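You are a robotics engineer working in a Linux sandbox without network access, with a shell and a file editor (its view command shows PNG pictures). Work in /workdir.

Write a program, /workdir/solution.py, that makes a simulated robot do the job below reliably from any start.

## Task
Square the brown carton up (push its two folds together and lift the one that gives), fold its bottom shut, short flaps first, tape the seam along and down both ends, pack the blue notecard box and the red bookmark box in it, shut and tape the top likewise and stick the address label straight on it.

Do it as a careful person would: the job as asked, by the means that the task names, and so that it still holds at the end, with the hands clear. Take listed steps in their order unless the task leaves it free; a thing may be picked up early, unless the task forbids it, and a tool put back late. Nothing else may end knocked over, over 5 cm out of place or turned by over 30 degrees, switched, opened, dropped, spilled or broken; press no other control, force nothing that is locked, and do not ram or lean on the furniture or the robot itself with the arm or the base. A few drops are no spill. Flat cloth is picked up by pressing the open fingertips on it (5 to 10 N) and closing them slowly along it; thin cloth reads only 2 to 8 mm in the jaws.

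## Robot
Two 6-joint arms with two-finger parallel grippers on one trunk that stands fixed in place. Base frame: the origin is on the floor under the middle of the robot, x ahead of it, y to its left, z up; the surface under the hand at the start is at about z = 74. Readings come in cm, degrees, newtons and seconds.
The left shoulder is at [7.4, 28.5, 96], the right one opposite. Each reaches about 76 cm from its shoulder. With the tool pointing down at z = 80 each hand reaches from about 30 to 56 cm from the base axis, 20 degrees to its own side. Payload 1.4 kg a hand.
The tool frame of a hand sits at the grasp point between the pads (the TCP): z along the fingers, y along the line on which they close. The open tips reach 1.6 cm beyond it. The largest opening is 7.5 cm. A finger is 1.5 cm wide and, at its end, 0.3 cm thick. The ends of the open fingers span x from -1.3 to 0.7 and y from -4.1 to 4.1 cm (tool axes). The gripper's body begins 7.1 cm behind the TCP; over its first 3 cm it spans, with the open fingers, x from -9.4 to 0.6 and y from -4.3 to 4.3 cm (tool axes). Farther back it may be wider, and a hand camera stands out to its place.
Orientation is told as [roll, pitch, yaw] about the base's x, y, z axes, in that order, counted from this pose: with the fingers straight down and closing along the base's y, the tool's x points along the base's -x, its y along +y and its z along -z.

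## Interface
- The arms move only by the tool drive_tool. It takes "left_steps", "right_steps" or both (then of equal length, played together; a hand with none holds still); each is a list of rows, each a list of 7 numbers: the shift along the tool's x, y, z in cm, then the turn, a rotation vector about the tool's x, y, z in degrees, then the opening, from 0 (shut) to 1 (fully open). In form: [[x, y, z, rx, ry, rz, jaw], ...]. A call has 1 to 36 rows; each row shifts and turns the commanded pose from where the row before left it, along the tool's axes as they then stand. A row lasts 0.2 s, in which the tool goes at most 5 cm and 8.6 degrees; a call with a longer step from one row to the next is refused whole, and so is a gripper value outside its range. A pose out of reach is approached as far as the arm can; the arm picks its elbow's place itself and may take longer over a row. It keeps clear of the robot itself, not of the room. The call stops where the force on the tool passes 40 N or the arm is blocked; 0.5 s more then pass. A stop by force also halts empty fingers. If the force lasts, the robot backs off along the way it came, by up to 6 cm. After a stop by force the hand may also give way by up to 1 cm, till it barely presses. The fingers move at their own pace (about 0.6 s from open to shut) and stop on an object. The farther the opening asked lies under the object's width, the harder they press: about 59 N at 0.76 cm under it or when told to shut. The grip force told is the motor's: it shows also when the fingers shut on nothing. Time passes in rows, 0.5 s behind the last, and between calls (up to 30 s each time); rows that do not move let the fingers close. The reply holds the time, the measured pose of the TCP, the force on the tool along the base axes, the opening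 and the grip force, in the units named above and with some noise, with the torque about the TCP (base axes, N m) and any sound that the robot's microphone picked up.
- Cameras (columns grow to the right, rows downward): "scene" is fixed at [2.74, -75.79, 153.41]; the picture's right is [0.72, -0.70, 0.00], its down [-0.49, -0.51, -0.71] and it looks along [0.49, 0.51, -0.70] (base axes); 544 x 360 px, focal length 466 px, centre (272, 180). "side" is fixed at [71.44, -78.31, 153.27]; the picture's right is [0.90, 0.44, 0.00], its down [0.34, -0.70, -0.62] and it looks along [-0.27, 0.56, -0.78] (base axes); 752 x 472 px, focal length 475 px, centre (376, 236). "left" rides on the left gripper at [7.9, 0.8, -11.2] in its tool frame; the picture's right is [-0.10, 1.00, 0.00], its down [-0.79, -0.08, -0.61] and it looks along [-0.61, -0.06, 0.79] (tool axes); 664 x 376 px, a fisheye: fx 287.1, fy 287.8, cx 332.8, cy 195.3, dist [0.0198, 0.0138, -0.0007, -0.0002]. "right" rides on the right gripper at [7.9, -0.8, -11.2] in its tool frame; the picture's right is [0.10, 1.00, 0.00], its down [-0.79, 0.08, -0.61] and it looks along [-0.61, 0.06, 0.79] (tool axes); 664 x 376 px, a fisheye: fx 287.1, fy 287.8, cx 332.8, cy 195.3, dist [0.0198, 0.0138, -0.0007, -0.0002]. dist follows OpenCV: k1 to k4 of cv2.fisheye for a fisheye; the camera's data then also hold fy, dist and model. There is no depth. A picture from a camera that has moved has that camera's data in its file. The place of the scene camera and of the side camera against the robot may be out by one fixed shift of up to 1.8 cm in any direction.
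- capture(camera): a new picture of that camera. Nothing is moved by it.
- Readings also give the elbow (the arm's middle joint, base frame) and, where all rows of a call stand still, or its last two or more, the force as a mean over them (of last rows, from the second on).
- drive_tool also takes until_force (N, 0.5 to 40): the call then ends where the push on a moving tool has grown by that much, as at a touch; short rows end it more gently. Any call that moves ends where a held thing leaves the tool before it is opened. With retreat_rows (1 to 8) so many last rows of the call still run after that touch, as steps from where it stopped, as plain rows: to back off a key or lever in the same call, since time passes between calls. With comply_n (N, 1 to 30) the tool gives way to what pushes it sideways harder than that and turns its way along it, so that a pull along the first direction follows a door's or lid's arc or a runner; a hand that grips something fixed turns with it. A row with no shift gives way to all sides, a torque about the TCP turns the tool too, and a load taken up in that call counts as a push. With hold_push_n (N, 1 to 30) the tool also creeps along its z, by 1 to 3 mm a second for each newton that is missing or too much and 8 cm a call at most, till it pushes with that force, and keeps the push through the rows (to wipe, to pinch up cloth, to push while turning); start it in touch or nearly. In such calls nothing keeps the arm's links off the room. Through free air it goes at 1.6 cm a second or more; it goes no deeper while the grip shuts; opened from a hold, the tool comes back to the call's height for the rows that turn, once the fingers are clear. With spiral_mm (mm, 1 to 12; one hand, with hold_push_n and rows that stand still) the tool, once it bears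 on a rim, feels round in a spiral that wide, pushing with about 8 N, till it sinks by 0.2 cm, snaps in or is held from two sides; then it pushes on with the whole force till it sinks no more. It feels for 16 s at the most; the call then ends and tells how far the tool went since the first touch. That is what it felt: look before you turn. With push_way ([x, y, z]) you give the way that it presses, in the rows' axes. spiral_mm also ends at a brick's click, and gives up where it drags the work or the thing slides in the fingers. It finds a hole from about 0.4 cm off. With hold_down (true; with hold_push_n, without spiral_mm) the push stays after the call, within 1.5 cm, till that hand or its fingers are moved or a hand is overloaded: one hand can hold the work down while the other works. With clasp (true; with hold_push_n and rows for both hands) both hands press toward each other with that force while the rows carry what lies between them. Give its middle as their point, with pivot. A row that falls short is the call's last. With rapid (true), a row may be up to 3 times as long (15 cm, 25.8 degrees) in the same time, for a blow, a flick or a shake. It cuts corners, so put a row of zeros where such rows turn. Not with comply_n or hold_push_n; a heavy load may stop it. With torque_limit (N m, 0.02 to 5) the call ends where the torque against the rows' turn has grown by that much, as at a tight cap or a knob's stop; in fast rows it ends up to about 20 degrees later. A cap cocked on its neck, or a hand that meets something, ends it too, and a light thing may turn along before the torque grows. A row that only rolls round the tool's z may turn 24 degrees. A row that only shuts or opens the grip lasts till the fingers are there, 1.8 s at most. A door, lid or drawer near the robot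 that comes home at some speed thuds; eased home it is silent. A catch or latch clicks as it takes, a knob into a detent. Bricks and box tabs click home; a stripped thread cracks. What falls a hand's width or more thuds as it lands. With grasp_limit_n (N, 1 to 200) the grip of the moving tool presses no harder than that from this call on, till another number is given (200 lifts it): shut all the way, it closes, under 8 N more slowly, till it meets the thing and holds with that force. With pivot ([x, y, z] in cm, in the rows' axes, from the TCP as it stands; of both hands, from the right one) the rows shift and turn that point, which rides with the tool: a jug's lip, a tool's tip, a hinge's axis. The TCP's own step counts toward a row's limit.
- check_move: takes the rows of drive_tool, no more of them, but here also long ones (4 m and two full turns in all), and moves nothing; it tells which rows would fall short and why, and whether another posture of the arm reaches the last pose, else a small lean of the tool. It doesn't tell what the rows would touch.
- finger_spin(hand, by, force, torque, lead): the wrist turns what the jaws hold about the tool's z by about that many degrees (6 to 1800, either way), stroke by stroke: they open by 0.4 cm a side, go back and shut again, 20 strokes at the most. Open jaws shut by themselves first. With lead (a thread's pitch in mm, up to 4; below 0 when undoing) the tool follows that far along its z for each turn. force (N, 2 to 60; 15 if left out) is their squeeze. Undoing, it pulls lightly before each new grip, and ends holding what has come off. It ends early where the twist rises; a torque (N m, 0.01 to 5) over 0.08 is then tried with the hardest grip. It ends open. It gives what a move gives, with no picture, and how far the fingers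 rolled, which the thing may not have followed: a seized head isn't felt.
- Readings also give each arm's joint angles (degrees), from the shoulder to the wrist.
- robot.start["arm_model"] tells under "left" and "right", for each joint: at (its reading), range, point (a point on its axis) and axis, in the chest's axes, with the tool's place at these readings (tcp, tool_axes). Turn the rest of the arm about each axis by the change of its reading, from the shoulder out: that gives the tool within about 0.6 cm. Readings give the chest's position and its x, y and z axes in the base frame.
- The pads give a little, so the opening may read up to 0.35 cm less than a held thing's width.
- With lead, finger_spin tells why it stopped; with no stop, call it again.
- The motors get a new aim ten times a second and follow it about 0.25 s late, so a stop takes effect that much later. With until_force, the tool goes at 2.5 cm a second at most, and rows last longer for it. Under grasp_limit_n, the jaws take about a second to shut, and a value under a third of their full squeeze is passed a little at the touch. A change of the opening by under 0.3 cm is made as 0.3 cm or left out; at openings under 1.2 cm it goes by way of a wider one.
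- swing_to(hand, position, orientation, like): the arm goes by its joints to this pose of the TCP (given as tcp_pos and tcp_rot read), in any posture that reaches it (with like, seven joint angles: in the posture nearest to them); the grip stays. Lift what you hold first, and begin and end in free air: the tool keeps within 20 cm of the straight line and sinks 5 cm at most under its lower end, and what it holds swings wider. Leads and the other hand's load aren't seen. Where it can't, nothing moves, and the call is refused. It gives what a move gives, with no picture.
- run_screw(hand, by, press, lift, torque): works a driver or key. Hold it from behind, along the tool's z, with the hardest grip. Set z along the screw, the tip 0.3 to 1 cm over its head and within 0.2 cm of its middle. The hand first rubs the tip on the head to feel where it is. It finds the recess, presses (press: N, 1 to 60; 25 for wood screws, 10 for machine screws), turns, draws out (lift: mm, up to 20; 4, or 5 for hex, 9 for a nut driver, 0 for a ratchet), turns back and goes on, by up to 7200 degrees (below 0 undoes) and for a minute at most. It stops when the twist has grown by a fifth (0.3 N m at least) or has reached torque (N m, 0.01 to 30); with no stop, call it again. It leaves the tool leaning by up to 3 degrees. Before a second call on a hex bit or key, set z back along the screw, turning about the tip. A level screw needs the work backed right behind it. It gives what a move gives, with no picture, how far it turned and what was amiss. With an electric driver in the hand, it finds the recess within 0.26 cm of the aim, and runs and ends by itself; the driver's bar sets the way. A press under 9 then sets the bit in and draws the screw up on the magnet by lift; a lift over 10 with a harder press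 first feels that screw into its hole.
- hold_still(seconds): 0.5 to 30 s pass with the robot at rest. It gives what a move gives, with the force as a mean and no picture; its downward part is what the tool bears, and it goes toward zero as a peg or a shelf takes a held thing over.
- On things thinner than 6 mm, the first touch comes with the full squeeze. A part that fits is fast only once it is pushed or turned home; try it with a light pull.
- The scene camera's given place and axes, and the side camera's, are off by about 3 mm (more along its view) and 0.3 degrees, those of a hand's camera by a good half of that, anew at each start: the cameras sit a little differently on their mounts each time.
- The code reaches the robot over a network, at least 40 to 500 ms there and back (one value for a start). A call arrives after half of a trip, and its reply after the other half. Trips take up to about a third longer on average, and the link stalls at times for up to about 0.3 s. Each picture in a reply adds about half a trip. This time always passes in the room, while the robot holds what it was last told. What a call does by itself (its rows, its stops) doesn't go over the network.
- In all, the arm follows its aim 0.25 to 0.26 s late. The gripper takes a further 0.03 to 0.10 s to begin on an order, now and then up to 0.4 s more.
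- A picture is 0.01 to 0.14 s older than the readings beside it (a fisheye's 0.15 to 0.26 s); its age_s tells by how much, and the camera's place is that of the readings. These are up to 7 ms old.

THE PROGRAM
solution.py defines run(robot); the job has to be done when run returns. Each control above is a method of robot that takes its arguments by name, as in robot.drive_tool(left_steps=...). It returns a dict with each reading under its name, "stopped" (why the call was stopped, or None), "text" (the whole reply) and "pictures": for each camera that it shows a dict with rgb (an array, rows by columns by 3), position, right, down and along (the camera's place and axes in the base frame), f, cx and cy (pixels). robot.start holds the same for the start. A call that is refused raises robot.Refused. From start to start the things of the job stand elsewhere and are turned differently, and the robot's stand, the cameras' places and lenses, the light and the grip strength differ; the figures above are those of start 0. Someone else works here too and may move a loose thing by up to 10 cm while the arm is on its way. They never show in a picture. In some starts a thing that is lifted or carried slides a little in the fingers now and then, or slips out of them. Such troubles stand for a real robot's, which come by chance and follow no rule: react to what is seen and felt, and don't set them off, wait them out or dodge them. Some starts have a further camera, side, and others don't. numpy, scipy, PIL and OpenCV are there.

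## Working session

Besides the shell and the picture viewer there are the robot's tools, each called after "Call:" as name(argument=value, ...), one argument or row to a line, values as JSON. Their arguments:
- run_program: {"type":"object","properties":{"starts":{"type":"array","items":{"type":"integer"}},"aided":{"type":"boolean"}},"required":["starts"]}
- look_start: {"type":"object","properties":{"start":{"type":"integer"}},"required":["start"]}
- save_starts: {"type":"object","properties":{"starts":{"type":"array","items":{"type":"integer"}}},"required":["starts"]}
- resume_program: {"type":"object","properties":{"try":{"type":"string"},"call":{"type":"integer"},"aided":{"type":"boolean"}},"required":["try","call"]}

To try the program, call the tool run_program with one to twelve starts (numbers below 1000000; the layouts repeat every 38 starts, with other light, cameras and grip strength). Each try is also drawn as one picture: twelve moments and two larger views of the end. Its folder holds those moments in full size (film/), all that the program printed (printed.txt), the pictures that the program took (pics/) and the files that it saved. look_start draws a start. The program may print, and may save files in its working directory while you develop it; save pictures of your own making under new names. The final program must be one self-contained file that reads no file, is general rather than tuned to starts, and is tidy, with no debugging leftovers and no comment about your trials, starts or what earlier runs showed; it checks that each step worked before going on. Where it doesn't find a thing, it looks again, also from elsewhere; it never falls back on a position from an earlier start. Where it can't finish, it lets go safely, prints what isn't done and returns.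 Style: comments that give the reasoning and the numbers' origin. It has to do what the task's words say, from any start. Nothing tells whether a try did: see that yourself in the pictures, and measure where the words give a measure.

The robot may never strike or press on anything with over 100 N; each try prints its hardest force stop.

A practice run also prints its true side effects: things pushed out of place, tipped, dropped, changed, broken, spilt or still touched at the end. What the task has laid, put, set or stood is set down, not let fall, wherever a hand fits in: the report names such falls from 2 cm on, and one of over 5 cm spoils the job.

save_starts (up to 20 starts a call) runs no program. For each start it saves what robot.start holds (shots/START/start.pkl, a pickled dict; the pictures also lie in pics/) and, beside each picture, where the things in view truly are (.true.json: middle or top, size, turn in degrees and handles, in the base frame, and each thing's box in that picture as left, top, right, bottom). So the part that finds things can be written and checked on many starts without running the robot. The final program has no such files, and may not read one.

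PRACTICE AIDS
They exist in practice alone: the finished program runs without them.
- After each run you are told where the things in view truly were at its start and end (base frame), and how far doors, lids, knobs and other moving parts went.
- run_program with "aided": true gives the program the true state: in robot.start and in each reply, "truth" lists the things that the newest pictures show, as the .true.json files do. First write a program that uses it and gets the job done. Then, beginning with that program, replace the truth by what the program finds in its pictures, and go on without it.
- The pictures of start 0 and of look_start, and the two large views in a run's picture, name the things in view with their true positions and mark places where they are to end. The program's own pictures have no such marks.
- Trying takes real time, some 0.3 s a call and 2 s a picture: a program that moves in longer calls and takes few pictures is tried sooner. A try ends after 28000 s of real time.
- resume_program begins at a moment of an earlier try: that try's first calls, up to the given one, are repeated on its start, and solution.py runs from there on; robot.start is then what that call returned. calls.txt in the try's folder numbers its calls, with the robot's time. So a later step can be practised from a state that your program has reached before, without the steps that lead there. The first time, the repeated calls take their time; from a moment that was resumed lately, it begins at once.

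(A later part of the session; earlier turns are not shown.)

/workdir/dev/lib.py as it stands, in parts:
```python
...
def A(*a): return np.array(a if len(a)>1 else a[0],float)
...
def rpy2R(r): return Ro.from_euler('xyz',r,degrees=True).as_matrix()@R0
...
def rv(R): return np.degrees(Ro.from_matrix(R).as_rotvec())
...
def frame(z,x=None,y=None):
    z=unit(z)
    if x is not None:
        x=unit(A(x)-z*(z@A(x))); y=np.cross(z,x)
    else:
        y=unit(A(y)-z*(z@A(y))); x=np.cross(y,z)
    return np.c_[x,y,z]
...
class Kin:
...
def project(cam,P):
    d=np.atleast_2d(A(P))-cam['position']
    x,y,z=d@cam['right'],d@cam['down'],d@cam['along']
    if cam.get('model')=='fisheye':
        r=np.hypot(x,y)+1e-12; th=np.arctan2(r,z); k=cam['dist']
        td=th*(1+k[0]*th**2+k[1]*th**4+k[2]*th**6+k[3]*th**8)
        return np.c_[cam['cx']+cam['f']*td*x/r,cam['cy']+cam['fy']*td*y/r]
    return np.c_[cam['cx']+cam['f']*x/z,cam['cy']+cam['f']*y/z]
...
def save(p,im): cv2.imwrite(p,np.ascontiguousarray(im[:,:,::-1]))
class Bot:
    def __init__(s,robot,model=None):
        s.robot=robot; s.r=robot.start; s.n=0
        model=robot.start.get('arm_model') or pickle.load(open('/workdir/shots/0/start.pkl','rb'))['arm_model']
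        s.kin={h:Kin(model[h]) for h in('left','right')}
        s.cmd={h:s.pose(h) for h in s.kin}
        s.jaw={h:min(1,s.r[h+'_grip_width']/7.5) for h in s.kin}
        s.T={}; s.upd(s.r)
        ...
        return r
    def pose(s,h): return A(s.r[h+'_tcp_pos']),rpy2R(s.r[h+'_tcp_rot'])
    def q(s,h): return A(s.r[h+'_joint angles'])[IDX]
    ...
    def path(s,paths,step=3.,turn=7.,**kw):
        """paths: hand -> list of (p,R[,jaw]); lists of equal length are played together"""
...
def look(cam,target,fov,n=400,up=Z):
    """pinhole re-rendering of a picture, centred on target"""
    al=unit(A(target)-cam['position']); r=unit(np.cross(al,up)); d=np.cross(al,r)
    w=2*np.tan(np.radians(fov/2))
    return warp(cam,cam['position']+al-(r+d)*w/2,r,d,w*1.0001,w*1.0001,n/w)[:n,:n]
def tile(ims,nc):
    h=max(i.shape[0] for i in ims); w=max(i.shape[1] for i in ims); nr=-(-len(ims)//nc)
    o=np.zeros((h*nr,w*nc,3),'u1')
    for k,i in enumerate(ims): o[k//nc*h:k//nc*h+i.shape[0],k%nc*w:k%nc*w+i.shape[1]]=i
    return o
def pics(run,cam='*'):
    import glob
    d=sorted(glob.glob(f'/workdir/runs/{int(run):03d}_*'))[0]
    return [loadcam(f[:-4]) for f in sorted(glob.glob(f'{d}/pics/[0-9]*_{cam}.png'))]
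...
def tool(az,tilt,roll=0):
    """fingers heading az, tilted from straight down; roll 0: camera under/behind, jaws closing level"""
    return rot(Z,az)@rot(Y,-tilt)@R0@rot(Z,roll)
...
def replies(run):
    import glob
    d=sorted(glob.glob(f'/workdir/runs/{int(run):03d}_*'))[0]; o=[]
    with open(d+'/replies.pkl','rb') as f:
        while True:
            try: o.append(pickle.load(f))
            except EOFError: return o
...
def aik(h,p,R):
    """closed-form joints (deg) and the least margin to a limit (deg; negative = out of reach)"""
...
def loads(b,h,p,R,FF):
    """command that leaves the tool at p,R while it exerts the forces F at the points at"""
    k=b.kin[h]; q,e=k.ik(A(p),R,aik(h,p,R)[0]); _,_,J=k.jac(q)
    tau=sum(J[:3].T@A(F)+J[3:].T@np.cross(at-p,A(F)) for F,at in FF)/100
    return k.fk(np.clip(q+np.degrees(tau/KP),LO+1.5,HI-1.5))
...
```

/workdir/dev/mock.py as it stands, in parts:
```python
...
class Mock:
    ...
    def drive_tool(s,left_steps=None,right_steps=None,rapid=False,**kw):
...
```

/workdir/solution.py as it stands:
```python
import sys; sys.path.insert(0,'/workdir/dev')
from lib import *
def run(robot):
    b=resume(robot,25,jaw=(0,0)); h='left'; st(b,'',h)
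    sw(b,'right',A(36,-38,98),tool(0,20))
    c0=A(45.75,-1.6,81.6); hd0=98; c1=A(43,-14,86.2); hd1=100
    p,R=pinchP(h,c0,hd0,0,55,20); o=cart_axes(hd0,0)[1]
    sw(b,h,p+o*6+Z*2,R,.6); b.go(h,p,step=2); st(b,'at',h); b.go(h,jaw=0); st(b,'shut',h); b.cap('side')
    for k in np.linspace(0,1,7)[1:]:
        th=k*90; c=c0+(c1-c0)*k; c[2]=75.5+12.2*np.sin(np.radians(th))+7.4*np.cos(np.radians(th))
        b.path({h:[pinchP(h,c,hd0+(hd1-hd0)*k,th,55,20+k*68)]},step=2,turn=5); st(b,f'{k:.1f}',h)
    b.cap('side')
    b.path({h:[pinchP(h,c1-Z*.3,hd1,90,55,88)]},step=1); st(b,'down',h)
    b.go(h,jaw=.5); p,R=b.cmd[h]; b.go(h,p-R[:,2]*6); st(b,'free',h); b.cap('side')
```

Call:
resume_program(
  try="025_start21",
  call=52,
  aided=true,
)

```text
start 21: the program ran to its end; ended at 84 s after 16 calls; force stops 0; side effects: none; picture: runs/031_start21/film.png
truly, at the start (base frame, cm): brown carton middle [46.4, -8.5, 74.2], turned -83.0 degrees; blue notecard box middle [51.0, 19.8, 75.6], turned 103.0 degrees; brown carton inside top [42.2, -9.0, 81.6], turned -83.0 degrees; red bookmark box middle [39.8, 17.4, 75.3], turned -173.0 degrees; address label middle [67.8, 4.6, 81.5], turned -98.0 degrees; brown carton front bottom flap middle [38.0, -9.6, 74.2], turned to 0.0 degrees (shut 90.0, open 0.0); brown carton left bottom flap middle [37.9, -6.3, 74.8], turned to 0.0 degrees (shut 90.0, open 0.0); brown carton back bottom flap middle [39.8, -24.0, 75.1], turned to 0.0 degrees (shut 90.0, open 0.0); brown carton right bottom flap middle [40.6, -27.1, 74.4], turned to -0.0 degrees (shut 90.0, open 0.0); brown carton left wall middle [46.0, -5.3, 74.8], turned to 2.0 degrees (shut 90.0, open 0.0); brown carton back wall middle [48.3,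 -22.9, 75.1], turned to 178.0 degrees (shut 90.0, open 0.0); brown carton right wall middle [48.7, -26.1, 74.4], turned to 2.0 degrees (shut 90.0, open 0.0); brown carton left top flap middle [54.0, -4.2, 74.8], turned to 0.0 degrees (shut 90.0, open 0.0); brown carton front top flap middle [54.9, -7.4, 74.2], turned to 0.0 degrees (shut 90.0, open 0.0); brown carton back top flap middle [56.7, -21.8, 75.1], turned to 0.0 degrees (shut 90.0, open 0.0); brown carton right top flap middle [56.7, -25.1, 74.4], turned to -0.0 degrees (shut 90.0, open 0.0)
truly, at the end (base frame, cm): brown carton middle [42.9, -4.5, 74.2], turned -65.0 degrees; blue notecard box middle [51.0, 19.8, 75.6], turned 103.0 degrees; red bookmark box middle [39.5, 18.3, 75.3], turned -172.0 degrees; address label middle [67.8, 4.6, 81.5], turned -98.0 degrees; brown carton back top flap middle [54.1, -8.3, 86.5], turned to 0.0 degrees (shut 90.0, open 0.0); brown carton back wall middle [46.4, -11.9, 86.5], turned to 124.5 degrees (shut 90.0, open 0.0); brown carton back bottom flap middle [38.7, -15.5, 86.5], turned to 0.0 degrees (shut 90.0, open 0.0); brown carton right top flap middle [56.5, -14.4, 80.2], turned to -0.0 degrees (shut 90.0, open 0.0); brown carton right wall middle [49.2, -17.9, 80.2], turned to 55.5 degrees (shut 90.0, open 0.0); brown carton left top flap middle [47.5, 4.9, 80.5], turned to 0.0 degrees (shut 90.0, open 0.0); brown carton left wall middle [40.1, 1.4, 80.5], turned to 55.5 degrees (shut 90.0, open 0.0); brown carton right bottom flap middle [41.8, -21.3, 80.2], turned to 0.0 degrees (shut 90.0, open 0.0); brown carton left bottom flap middle [32.8, -2.0, 80.5], turned to 0.0 degrees (shut 90.0, open 0.0); brown carton front top flap middle [50.6, -0.9, 74.2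], turned to 0.1 degrees (shut 90.0, open 0.0); brown carton front bottom flap middle [35.2, -8.1, 74.2], turned to 0.1 degrees (shut 90.0, open 0.0); red tape gun middle [54.5, -47.6, 76.9], turned 10.0 degrees
truly, parts that move: brown carton front bottom flap turns from 90 (shut) to 0 (open) degrees: 0 at the start, 0 to 0.1 on the way, 0.1 at the end; brown carton left bottom flap turns from 90 (shut) to 0 (open) degrees: 0 at the start, 0 to 0 on the way, 0 at the end; brown carton back bottom flap turns from 90 (shut) to 0 (open) degrees: 0 at the start, 0 to 0 on the way, 0 at the end; brown carton right bottom flap turns from 90 (shut) to 0 (open) degrees: -0 at the start, -0 to -0 on the way, 0 at the end; brown carton left wall turns from 90 (shut) to 0 (open) degrees: 2 at the start, 2 to 84.6 on the way, 55.5 at the end; brown carton back wall turns from 90 (shut) to 0 (open) degrees: 178 at the start, 95.4 to 178 on the way, 124.5 at the end; brown carton right wall turns from 90 (shut) to 0 (open) degrees: 2 at the start, 2 to 84.6 on the way, 55.5 at the end; brown carton left top flap turns from 90 (shut) to 0 (open) degrees: 0 at the start, 0 to 0 on the way, 0 at the end
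```

```bash
cd /workdir; ./lg; cat > vw <<'E'
#!/usr/bin/env python3
"""vw RUN cam n x y z fov [px]: the last n pictures of that camera, centred on a point"""
import sys; sys.path.insert(0,'/workdir/dev')
from lib import *
a=sys.argv[1:]; n=int(a[2]); px=int(a[7]) if len(a)>7 else 400
ps=[p for c in a[1].split(',') for p in pics(a[0],c)[-n:]]
save('/workdir/v/a.png',tile([look(p,A([float(v) for v in a[3:6]]),float(a[6]),px) for p in ps],min(len(ps),1300//px)))
E
chmod +x vw; ./vw 31 side 3 43 -8 87 40
```

```text
 c[45.65 -1.   81.6 ] hd98 dz0.00 th0 sh85 B:0,0,0,0 T:0,-0,0,0 L[42.7 16.8 90.0] F[-0.5 -0.7 0.5] w0.0  
at c[44.65 -8.25 80.35] hd115 dz0.01 th0 sh56 B:0,0,0,0 T:0,-0,0,0 L[36.0 -3.0 88.8] F[-1.2 0.0 0.8] w4.5  
shut c[44.65 -8.25 80.35] hd115 dz0.01 th0 sh56 B:0,0,0,0 T:0,-0,0,0 L[36.1 -3.0 88.8] F[1.1 0.1 0.3] w0.0  
0.2 c[44.65 -8.25 80.35] hd115 dz0.01 th0 sh56 B:0,0,0,0 T:0,-0,0,0 L[37.9 -4.7 95.0] F[0.1 -0.2 -2.3] w0.0  
0.3 c[44.65 -8.25 80.35] hd115 dz0.01 th0 sh56 B:0,0,0,0 T:0,-0,0,0 L[39.9 -6.5 99.0] F[-0.1 -0.2 -2.2] w0.0  
0.5 c[44.65 -8.25 80.35] hd115 dz0.01 th0 sh56 B:0,0,0,0 T:0,-0,0,0 L[42.5 -8.0 101.3] F[-2.0 2.5 -0.7] w0.0  
0.7 c[44.65 -8.25 80.35] hd115 dz0.01 th0 sh56 B:0,0,0,0 T:0,-0,0,0 L[45.1 -9.7 101.9] F[-1.9 1.6 -2.1] w0.0  
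0.8 c[44.65 -8.25 80.35] hd115 dz0.01 th0 sh56 B:0,0,0,0 T:0,-0,0,0 L[47.7 -11.3 100.5] F[-3.2 2.1 -1.9] w0.0  
1.0 c[44.65 -8.25 80.35] hd115 dz0.01 th0 sh56 B:0,0,0,0 T:0,-0,0,0 L[49.9 -12.8 97.7] F[-5.1 3.5 -1.6] w0.0  
down c[44.65 -8.25 80.35] hd115 dz0.01 th0 sh56 B:0,0,0,0 T:0,-0,0,0 L[50.1 -12.6 95.6] F[2.3 -1.1 1.3] w0.0  
free c[44.65 -8.25 80.35] hd115 dz0.01 th0 sh56 B:0,0,0,0 T:0,-0,0,0 L[49.3 -8.1 99.1] F[2.3 -1.1 0.2] w3.8  
```

View /workdir/v/a.png

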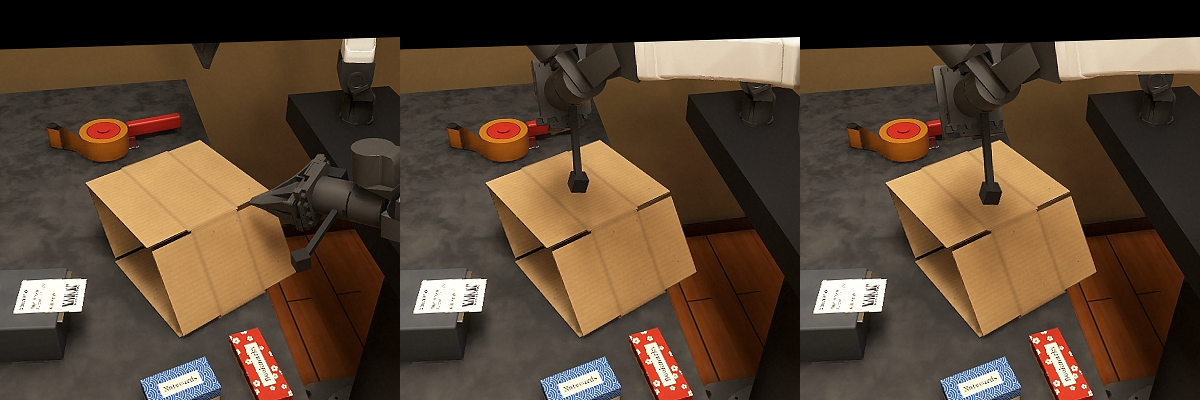

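```bash
cd /workdir; python3 - <<'E'
import sys; sys.path.insert(0,'dev')
from lib import *
ims=[]
for run,cam,i in ((31,'side',-3),(26,'side',-1),(23,'side',-2),(25,'scene',-1),(27,'side',-3),(21,'side',-1)):
    p=pics(run,cam)[i]; ims.append(cv2.resize(p['rgb'],(664,int(664*p['rgb'].shape[0]/p['rgb'].shape[1]))))
save('v/a.png',tile([(255*(i/255.)**.7).astype('u1') for i in ims],2))
E
```

```text
(no output)
```

View /workdir/v/a.png

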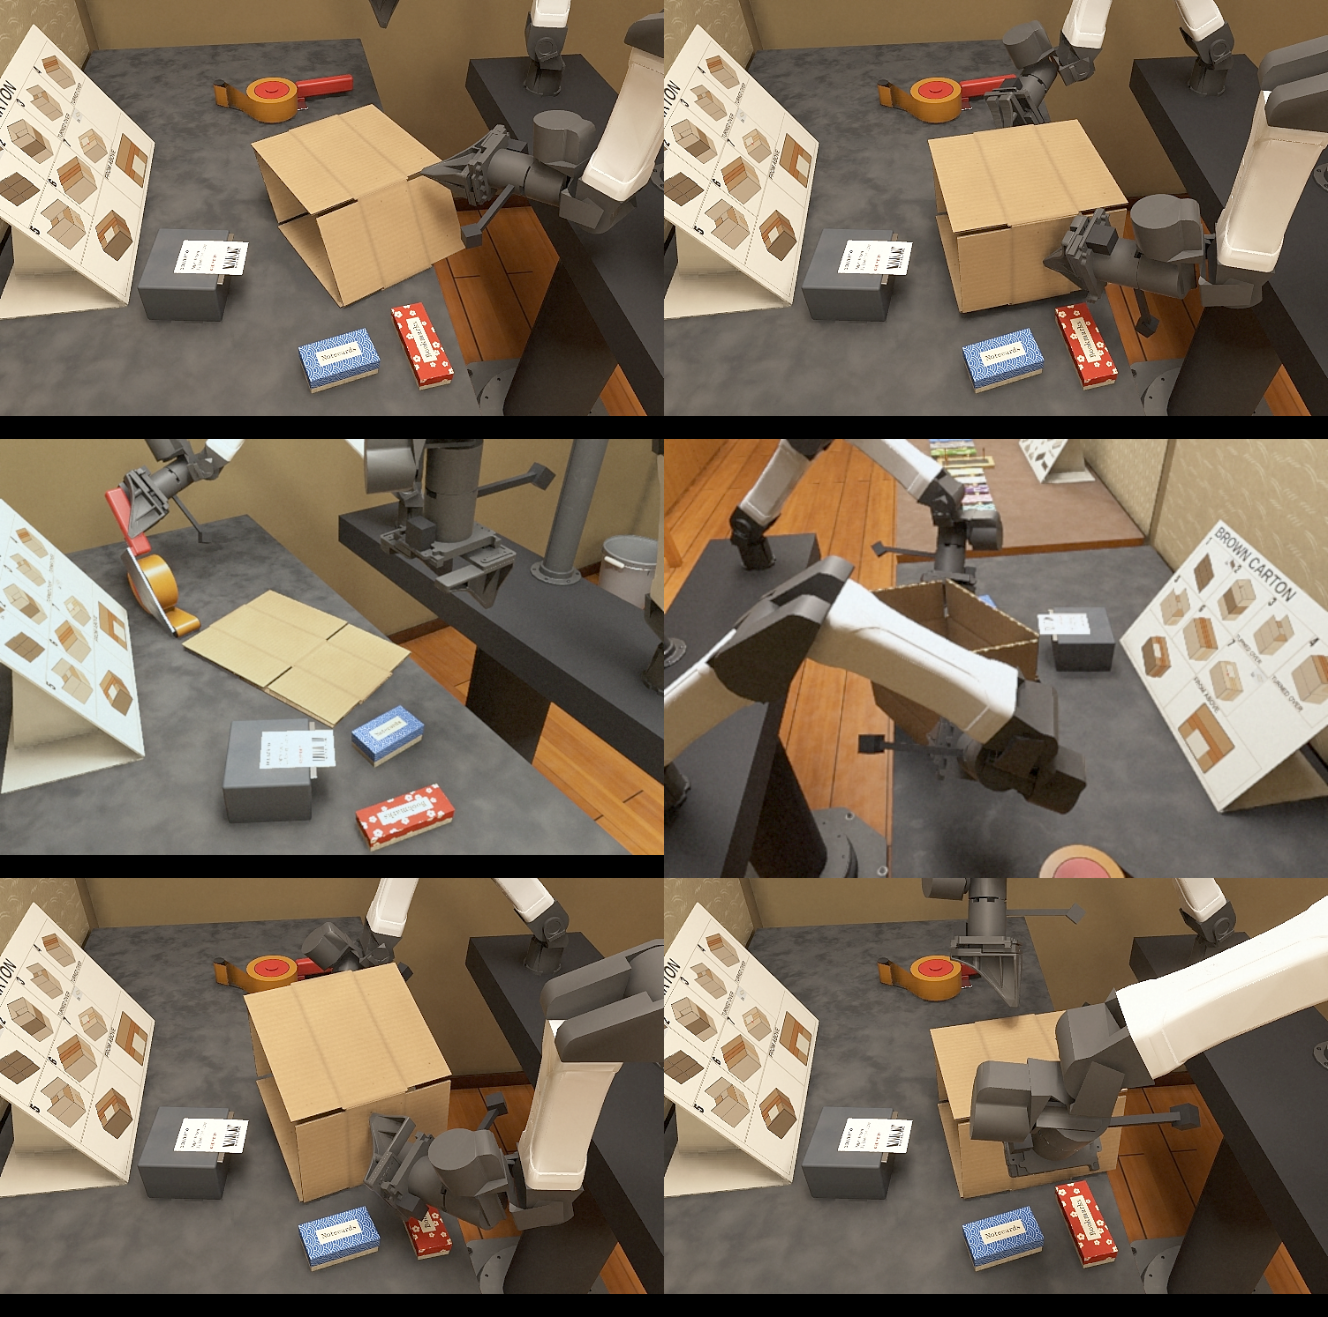

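```bash
mkdir -p /workdir/src; cd /workdir; cat > src/00_head.py <<'E'
"""Square a flat carton up, close and tape its bottom, pack it, close and tape its top, label it.

Lengths are in cm, angles in degrees, forces in N, all in the robot's base frame.
"""
from dataclasses import dataclass, field, replace

import cv2
import numpy as np
from scipy.optimize import least_squares
from scipy.spatial.transform import Rotation

X, Y, Z = np.eye(3)
HANDS = ("left", "right")
TABLE = 74.0


class GiveUp(Exception):
    """A step could not be done; the message says which."""


# ---------------------------------------------------------------- geometry

def vec(*values):
    return np.array(values if len(values) > 1 else values[0], float)


def unit(v):
    return vec(v) / np.linalg.norm(v)


def sin(degrees):
    return np.sin(np.radians(degrees))


def cos(degrees):
    return np.cos(np.radians(degrees))


def wrap(degrees, period=360):
    return (degrees + period / 2) % period - period / 2


def heading(v):
    return np.degrees(np.arctan2(v[1], v[0]))


def level(degrees):
    """The level direction with that heading."""
    return vec(cos(degrees), sin(degrees), 0)


def turned(turn):
    """The matrix of a rotation vector given in degrees."""
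    return Rotation.from_rotvec(vec(turn), degrees=True).as_matrix()


def turn_of(matrix):
    return Rotation.from_matrix(matrix).as_rotvec(degrees=True)


def axes(z, x):
    """Tool axes with z along the fingers and x as near to the given x as can be."""
    z = unit(z)
    x = unit(x - z * (z @ x))
    return np.c_[x, np.cross(z, x), z]


DOWN = np.diag([-1.0, 1.0, -1.0])


def pointing(towards, tilt, roll=0):
    """Fingers tilted from straight down towards a heading; at roll 0 the camera is behind them."""
    return turned(Z * towards) @ turned(-Y * tilt) @ DOWN @ turned(Z * roll)


@dataclass
class Box:
    centre: np.ndarray
    axes: np.ndarray
    half: np.ndarray

    def distance(self, points):
        out = np.abs((points - self.centre) @ self.axes) - self.half
        return np.linalg.norm(np.maximum(out, 0), axis=-1) + np.minimum(out.max(axis=-1), 0)

    def corners(self):
        signs = vec([(x, y, z) for x in (-1, 1) for y in (-1, 1) for z in (-1, 1)])
        return self.centre + (signs * self.half) @ self.axes.T


def on_table(place, yaw, size):
    return Box(vec(place[0], place[1], TABLE + size[2] / 2), turned(Z * yaw), vec(size) / 2)


E
cat > src/10_arm.py <<'E'
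# ---------------------------------------------------------------- the arms

# Lengths and limits as robot.start["arm_model"] gives them. The joints are counted alike for
# both arms: heading, shoulder, elbow, wrist pitch, wrist yaw (0 = straight), roll.
SHOULDER = {"left": vec(6, 30, 96), "right": vec(6, -30, 96)}
UPPER_ARM, FOREARM, ELBOW_SET, WRIST_LINK = 26.4, 25.23, 13.76, 7.42
TCP_FROM_WRIST = vec(4.46, 0, 16.6)
LOWEST = vec(-140, -88, 15, -88, -88, -118)
HIGHEST = vec(140, 118, 175, 88, 88, 118)
# N cm per degree: how far the joints trail their command under a load.
STIFFNESS = vec(140, 140, 140, 18, 18, 18)
TIP = vec(0, 0, 1.6)
OPENING = 7.5
# The beam that carries the arms.
CHEST = Box(vec(0, 0, 84), np.eye(3), vec(12, 42, 5))


def joints_for(hand, place, turn):
    wrist = place - turn @ TCP_FROM_WRIST - SHOULDER[hand]
    out = level(heading(wrist))
    fingers = turn[:, 2]
    pitch = np.arctan2(fingers @ out, -fingers[2])
    reach = wrist @ out - 2 - WRIST_LINK * np.sin(pitch)
    height = wrist[2] + WRIST_LINK * np.cos(pitch)
    span = (reach ** 2 + height ** 2 - UPPER_ARM ** 2 - FOREARM ** 2) / (2 * UPPER_ARM * FOREARM)
    bend = np.arccos(np.clip(span, -1, 1))
    lean = np.arctan2(reach, height) - np.arctan2(FOREARM * np.sin(bend),
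                                                  UPPER_ARM + FOREARM * np.cos(bend))
    back = -out * np.cos(pitch) - Z * np.sin(pitch)
    yaw = np.arcsin(np.clip(fingers[1] * out[0] - fingers[0] * out[1], -1, 1))
    roll = np.arctan2(turn[:, 0] @ np.cross(fingers, back), turn[:, 0] @ back)
    q = np.degrees([0, lean, bend, np.pi - pitch - lean - bend, yaw, roll])
    return q + vec(heading(wrist), 0, ELBOW_SET, -ELBOW_SET, 0, 0)


def slack(q):
    """Degrees left to the nearest joint limit; below 0 the pose is out of reach."""
    return np.minimum(q - LOWEST, HIGHEST - q).min(axis=-1)


class Posture:
    """Where the links are, for one set of joint angles or a whole array of them."""

    def __init__(self, hand, q):
        a = np.moveaxis(q, -1, 0)[..., None]
        out = X * cos(a[0]) + Y * sin(a[0])
        side = np.cross(Z, out)

        def in_plane(from_up):
            return out * sin(from_up) + Z * cos(from_up)

        self.hand = hand
        self.shoulder = SHOULDER[hand] + 2 * out
        self.elbow = self.shoulder + UPPER_ARM * in_plane(a[1])
        self.forearm_root = self.elbow + 6 * in_plane(a[1] + a[2] - 90)
        self.knuckle = self.elbow + FOREARM * in_plane(a[1] + a[2] - ELBOW_SET)
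        link = in_plane(a[1] + a[2] + a[3])
        self.front = in_plane(a[1] + a[2] + a[3] - 90)
        self.wrist = self.knuckle + WRIST_LINK * link
        z = link * cos(a[4]) + side * sin(a[4])
        x = -self.front * cos(a[5]) - np.cross(z, self.front) * sin(a[5])
        self.turn = np.stack([x, np.cross(z, x), z], axis=-1)
        self.place = self.wrist + self.turn @ TCP_FROM_WRIST
        self.joint_axes = (Z, side, side, side, self.front, z)

    def torques(self, force, point):
        pivots = (SHOULDER[self.hand], self.shoulder, self.elbow, self.knuckle, self.wrist, self.wrist)
        return vec([axis @ np.cross(point - pivot, force) for axis, pivot in zip(self.joint_axes, pivots)])

    def balls(self, in_hand):
        """Centres and radii of balls that fill the arm; in_hand lists those of the tool."""
        links = [(self.shoulder + (self.elbow - self.shoulder) * k, 4.5) for k in (0.3, 0.55, 0.8, 1)]
        links += [(self.forearm_root + (self.knuckle - self.forearm_root) * k, 3.8)
                  for k in np.linspace(0, 1, 6)]
        links += [(self.wrist + 5.5 * self.front, 4), (self.knuckle + 4 * self.front, 3)]
        held = self.place[..., None, :] + in_hand[:, :3] @ np.swapaxes(self.turn, -1, -2)
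        centres = np.concatenate([np.stack([c for c, _ in links], axis=-2), held], axis=-2)
        return centres, np.r_[[r for _, r in links], in_hand[:, 3]]


def hand_balls(jaw):
    """The gripper as balls (x, y, z, radius in the tool frame): wedge fingers, body, camera."""
    gap = jaw * OPENING / 2
    balls = [(-4.46, 0, z, 3.2) for z in (-11, -14, -17)]
    balls += [(2, 0, -12, 1), (4.5, 0, -12, 1), (8.3, 0, -11.8, 1.9)]
    for s in (-1, 1):
        balls += [(x, s * 2.8, -8.6, 1.9) for x in (-7.9, -4.4, -0.9)]
        balls += [(-0.2, s * (gap + 0.15), 0.9, 0.7), (-0.6, s * (gap + 0.3), -0.8, 1.1)]
        balls += [(x, s * (0.8 * gap + 0.5), -3, 1.3) for x in (-0.6, -2.6)]
        balls += [(x, s * (0.6 * gap + 0.9), -5.6, 1.5) for x in (-0.8, -4.4)]
    return vec(balls)


@dataclass
class Aim:
    """A pose for the TCP, the force that the tool is to exert there, and the jaws' opening."""
    place: np.ndarray
    turn: np.ndarray
    jaw: float = None
    force: np.ndarray = field(default_factory=lambda: np.zeros(3))
    contact: np.ndarray = field(default_factory=TIP.copy)

    def shifted(self, by):
        return replace(self, place=self.place + by)

    def backed(self, by):
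        return Aim(self.place - by * self.turn[:, 2], self.turn, self.jaw)

    def towards(self, other, k):
        return Aim(self.place + k * (other.place - self.place),
                   self.turn @ turned(k * turn_of(self.turn.T @ other.turn)),
                   other.jaw, self.force + k * (other.force - self.force), other.contact)

    @property
    def tip(self):
        return self.place + self.turn @ TIP


def tips_at(point, turn, jaw=None, force=(0, 0, 0)):
    return Aim(point - turn @ TIP, turn, jaw, vec(force))


@dataclass
class Load:
    """What a hand carries, in its tool frame."""
    weight: float = 0.0
    centre: np.ndarray = field(default_factory=lambda: np.zeros(3))
    balls: np.ndarray = field(default_factory=lambda: np.zeros((0, 4)))


class Arms:
    """Moves the arms to absolute poses, allowing for their softness and keeping clear of things."""

    def __init__(self, robot):
        self.robot = robot
        self.reply = robot.start
        self.load = {hand: Load() for hand in HANDS}
        self.aim = {hand: self.measured(hand) for hand in HANDS}
        self.command = dict(self.aim)
        self.random = np.random.default_rng(0)

    def measured(self, hand):
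        turn = Rotation.from_euler("xyz", self.reply[hand + "_tcp_rot"], degrees=True).as_matrix()
        return Aim(vec(self.reply[hand + "_tcp_pos"]), turn @ DOWN, min(1.0, self.width(hand) / OPENING))

    def width(self, hand):
        return max(0.0, self.reply[hand + "_grip_width"])

    def joints(self, hand, aim=None):
        aim = aim or self.aim[hand]
        return joints_for(hand, aim.place, aim.turn)

    def command_for(self, hand, aim):
        """The joints are springs: to exert a force, command them that far beyond the pose."""
        q = self.joints(hand, aim)
        if slack(q) < -1:
            raise GiveUp(f"the {hand} hand cannot reach {aim.place.round()}")
        posture, load = Posture(hand, q), self.load[hand]
        torque = posture.torques(aim.force, aim.place + aim.turn @ aim.contact)
        torque += posture.torques(load.weight * Z, aim.place + aim.turn @ load.centre)
        posture = Posture(hand, np.clip(q + torque / STIFFNESS, LOWEST + 1.5, HIGHEST - 1.5))
        return Aim(posture.place, posture.turn, aim.jaw)

    def move(self, step=2.0, turn=6.0, options=None, **ways):
        """Run through lists of aims, one list a hand, together; False if the robot stopped early."""
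        ways = {hand: way if isinstance(way, list) else [way] for hand, way in ways.items()}
        rows = {hand: [] for hand in ways}
        last = {hand: (self.aim[hand], self.command[hand]) for hand in ways}
        for aims in zip(*ways.values()):
            new, count = {}, 1
            for hand, aim in zip(ways, aims):
                aim = replace(aim, jaw=last[hand][0].jaw) if aim.jaw is None else aim
                new[hand] = (aim, self.command_for(hand, aim))
                before, after = last[hand][1], new[hand][1]
                count = max(count, np.linalg.norm(after.place - before.place) / step,
                            np.linalg.norm(turn_of(before.turn.T @ after.turn)) / turn)
            count = int(np.ceil(count - 1e-6))
            for hand in ways:
                rows[hand] += [tuple(a.towards(b, k / count) for a, b in zip(last[hand], new[hand]))
                               for k in range(1, count + 1)]
            last = new
        for first in range(0, len(rows[hand]), 36):
            if not self.send({hand: r[first:first + 36] for hand, r in rows.items()}, options or {}):
                return False
        return True

    def send(self, rows, options):
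        steps = {}
        for hand, pairs in rows.items():
            steps[hand + "_steps"] = []
            for aim, command in pairs:
                before = self.command[hand]
                row = [*((command.place - before.place) @ before.turn),
                       *turn_of(before.turn.T @ command.turn), command.jaw]
                steps[hand + "_steps"].append([float(v) for v in row])
                self.aim[hand], self.command[hand] = aim, command
        self.reply = self.robot.drive_tool(**steps, **options)
        if self.reply["stopped"]:
            # After a stop the robot counts its rows from where the tool stands.
            for hand in rows:
                here = replace(self.measured(hand), jaw=self.aim[hand].jaw)
                self.aim[hand] = self.command[hand] = here
        return not self.reply["stopped"]

    def grip(self, hand, jaw, **options):
        """Open or shut the jaws and return what they then hold."""
        self.move(options=options, **{hand: replace(self.aim[hand], jaw=jaw)})
        return self.width(hand)

    def balls(self, hand, q, jaw=None):
        in_hand = hand_balls(self.aim[hand].jaw if jaw is None else jaw)
        return Posture(hand, q).balls(np.r_[in_hand, self.load[hand].balls])

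    def clearance(self, hand, q, boxes, jaw=None, other_arm=True):
        """The least gap between that arm, at joint angles q, and the boxes, the chest and its twin."""
        centres, radii = self.balls(hand, q, jaw)
        gaps = [(box.distance(centres) - radii).min(axis=-1) for box in boxes]
        gaps.append((CHEST.distance(centres[..., 2:, :]) - radii[2:]).min(axis=-1))
        if other_arm:
            other = HANDS[hand == "left"]
            twin, twin_radii = self.balls(other, self.joints(other))
            apart = np.linalg.norm(centres[..., None, :] - twin, axis=-1)
            gaps.append((apart - radii[:, None] - twin_radii).min(axis=(-1, -2)) - 1)
        return np.min(gaps, axis=0)

    def route(self, hand, goal, boxes, jaw, margin):
        """Joint-space corners of a short way to the goal that keeps the margin, or None."""
        start = self.joints(hand)
        lever = vec(1, 1, 0.8, 0.5, 0.45, 0.3)
        ends = [(q, self.clearance(hand, q, boxes, jaw) - 0.3) for q in (start, goal)]

        def length(a, b):
            return np.linalg.norm((a - b) * lever, axis=-1)

        def free(a, b):
            q = np.linspace(a, b, int(length(a, b) / 2.5) + 2)
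            # Close to its ends the way may be as tight as they are.
            need = np.min([gap + 0.12 * length(q, end) for end, gap in ends], axis=0)
            return (self.clearance(hand, q, boxes, jaw) >= np.minimum(need, margin)).all()

        if free(start, goal):
            return [start, goal]
        for spread in (15, 30, 45):
            mix = self.random.uniform(-0.1, 1.1, (400, 1))
            via = start + mix * (goal - start) + self.random.normal(0, spread, (400, 6))
            via = via[slack(via) > 6]
            via = via[self.clearance(hand, via, boxes, jaw) > margin]
            via = via[np.argsort(length(via, start) + length(via, goal))][:70]
            near, far = [], []
            for q in via:
                from_start, to_goal = free(start, q), free(q, goal)
                if from_start and to_goal:
                    return [start, q, goal]
                near += [q] * bool(from_start)
                far += [q] * bool(to_goal)
            pairs = sorted(((a, b) for a in near for b in far),
                           key=lambda p: length(start, p[0]) + length(*p) + length(p[1], goal))
            for a, b in pairs[:80]:
                if free(a, b):
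                    return [start, a, b, goal]
        return None

    def travel(self, hand, aim, boxes):
        """Go through free air to the aim."""
        goal = self.joints(hand, aim)
        if slack(goal) < 0:
            raise GiveUp(f"the {hand} hand cannot reach {aim.place.round()}")
        jaw = self.aim[hand].jaw if aim.jaw is None else aim.jaw
        widest = max(jaw, self.aim[hand].jaw)
        for _ in range(3):
            # The tool cuts corners and trails its command by up to 2 cm in a quick move.
            corners = self.route(hand, goal, boxes, widest, 3) or self.route(hand, goal, boxes, widest, 1)
            if corners is None:
                break
            way = []
            for a, b in zip(corners, corners[1:]):
                posture = Posture(hand, np.linspace(a, b, int(np.abs(a - b).max() / 4) + 2)[1:])
                way += [Aim(p, t, jaw) for p, t in zip(posture.place, posture.turn)]
            if self.move(step=4.5, turn=8.4, **{hand: way}):
                return
        raise GiveUp(f"the {hand} hand finds no free way to {aim.place.round()}")


E
cat > dev/build.py <<'E'
"""python3 dev/build.py [experiment.py]: solution.py = src/*.py (+ the dev harness and an experiment)"""
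import sys,glob
s=''.join(open(f).read() for f in sorted(glob.glob('/workdir/src/*.py')))
open('/workdir/dev/core.py','w').write(s)
if len(sys.argv)>1: s+='\n'+open('/workdir/dev/harness.py').read()+'\n'+open(sys.argv[1]).read()
open('/workdir/solution.py','w').write(s.rstrip()+'\n')
E
python3 dev/build.py; python3 - <<'E'
import sys; sys.path.insert(0,'/workdir/dev')
import lib; from lib import *
import core as C
for h in('left','right'):
    q=A(20,30,90,20,-30,50); P=C.Posture(h,q); print(C.joints_for(h,P.place,P.turn),aik(h,P.place,P.turn))
    a=C.Aim(P.place,P.turn,0,A(5,-4,-8))
    t=P.torques(a.force,a.tip); P2=C.Posture(h,q+t/C.STIFFNESS)
    class B: kin={h:Kin(pickle.load(open('shots/0/start.pkl','rb'))['arm_model'][h])}
    p,R=loads(B,h,P.place,P.turn,[(a.force,a.tip)]); print(P2.place-P.place,p-P.place,rv(P2.turn@R.T))
ims=[]
for run,cam,i,ri in ((31,'side',-3,5),(26,'side',-1,2),(23,'side',-2,None),(25,'scene',-1,-1)):
    if ri is None: continue
    p=pics(run,cam)[i]; rs=[r for r,c in replies(run) if 't' in r]; r=rs[ri] if run!=31 else rs[4]
    if run==26: r=rs[1]
    k=2 if cam=='side' else 2.5
    im=cv2.resize((255*(p['rgb']/255.)**.7).astype('u1'),None,fx=k,fy=k)
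    for h in('left','right'):
        q=C.joints_for(h,A(r[h+'_tcp_pos']),rpy2R(r[h+'_tcp_rot'])); c,rad=C.Posture(h,q).balls(C.hand_balls(r[h+'_grip_width']/7.5))
        for uv,cc,rr in zip(project(p,c),c,rad): cv2.circle(im,(int(uv[0]*k),int(uv[1]*k)),int(k*rr*p['f']/np.linalg.norm(cc-p['position'])),(0,255,0),1)
    for uv in project(p,[(12,y,89) for y in range(-42,43,3)]+[(12,y,79) for y in range(-42,43,3)]): cv2.circle(im,(int(uv[0]*k),int(uv[1]*k)),2,(255,0,0),-1)
    ims.append(im[:700,-900:] if cam=='side' else im[:700,:900])
save('v/a.png',cv2.resize(tile(ims,2),None,fx=.75,fy=.75,interpolation=cv2.INTER_AREA))
E
```

```text
[ 20.  30.  90.  20. -30.  50.] (array([-20. ,  30. ,  90. ,  19.9,  60. , -50. ]), np.float64(44.02098730353299))
[-1.3  -3.04 -3.62] [-1.31 -3.04 -3.63] [-0.01 -0.03 -0.  ]
[ 20.  30.  90.  20. -30.  50.] (array([ 20. ,  30. ,  90. ,  19.9, 120. ,  50. ]), np.float64(44.02098730353299))
[-1.3  -3.04 -3.62] [-1.31 -3.04 -3.64] [-0.01 -0.03 -0.01]
```

View /workdir/v/a.png

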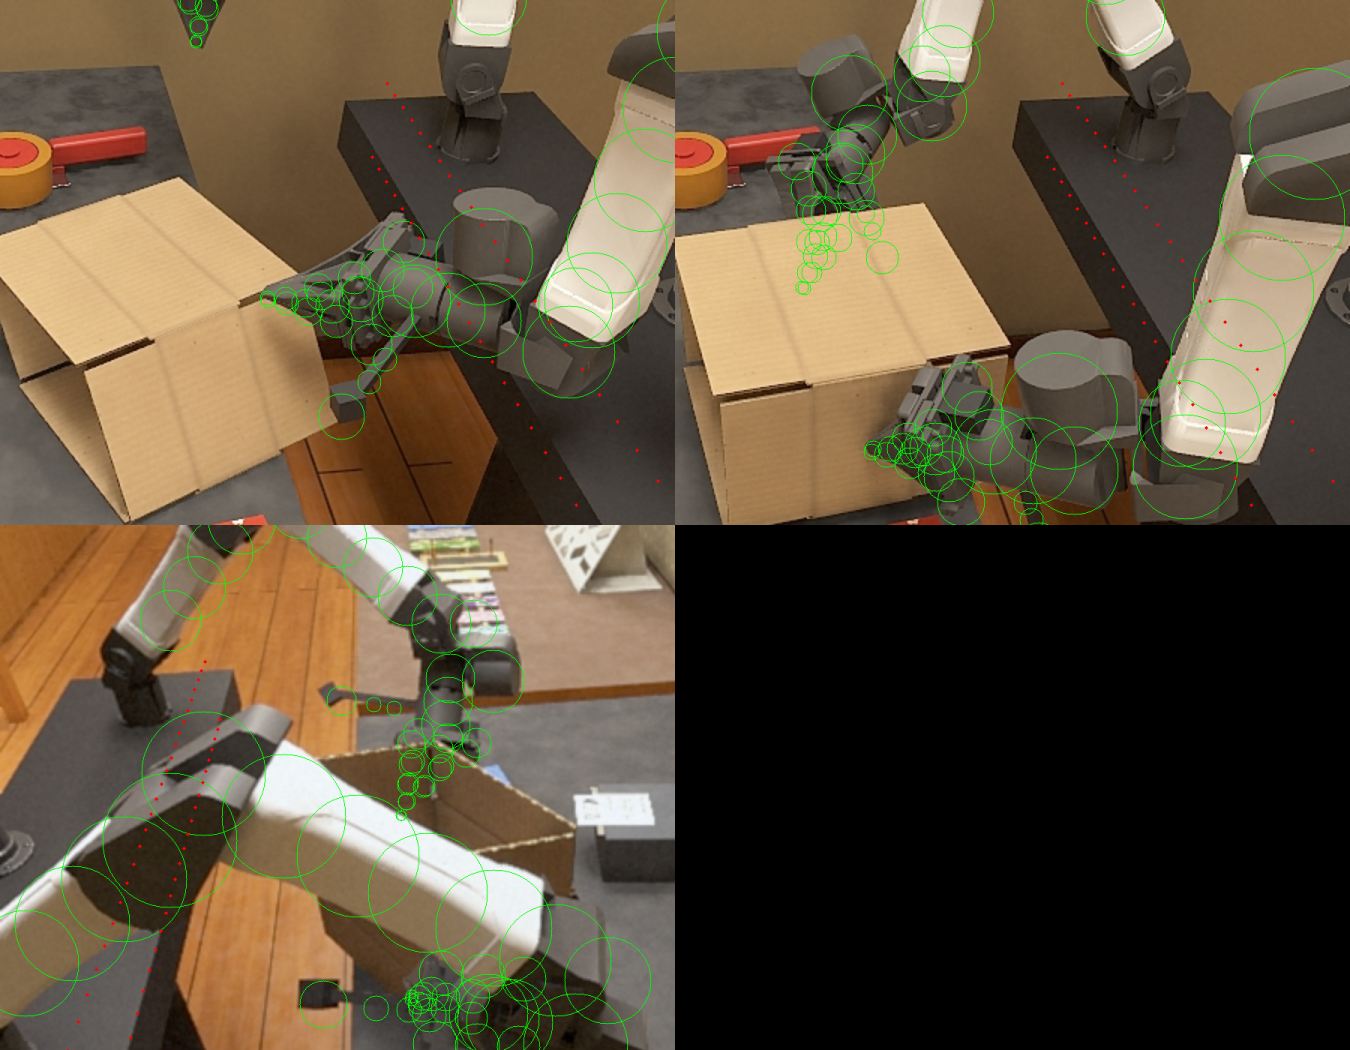

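```bash
cd /workdir && ls && ls dev src && cat dev/build.py
```

```text
dev
lg
pics
runs
shots
solution.py
src
start0
v
vw
dev:
__pycache__
build.py
core.py
cs.py
gs.py
lib.py
mock.py

src:
00_head.py
10_arm.py
"""python3 dev/build.py [experiment.py]: solution.py = src/*.py (+ the dev harness and an experiment)"""
import sys,glob
s=''.join(open(f).read() for f in sorted(glob.glob('/workdir/src/*.py')))
open('/workdir/dev/core.py','w').write(s)
if len(sys.argv)>1: s+='\n'+open('/workdir/dev/harness.py').read()+'\n'+open(sys.argv[1]).read()
open('/workdir/solution.py','w').write(s.rstrip()+'\n')
```

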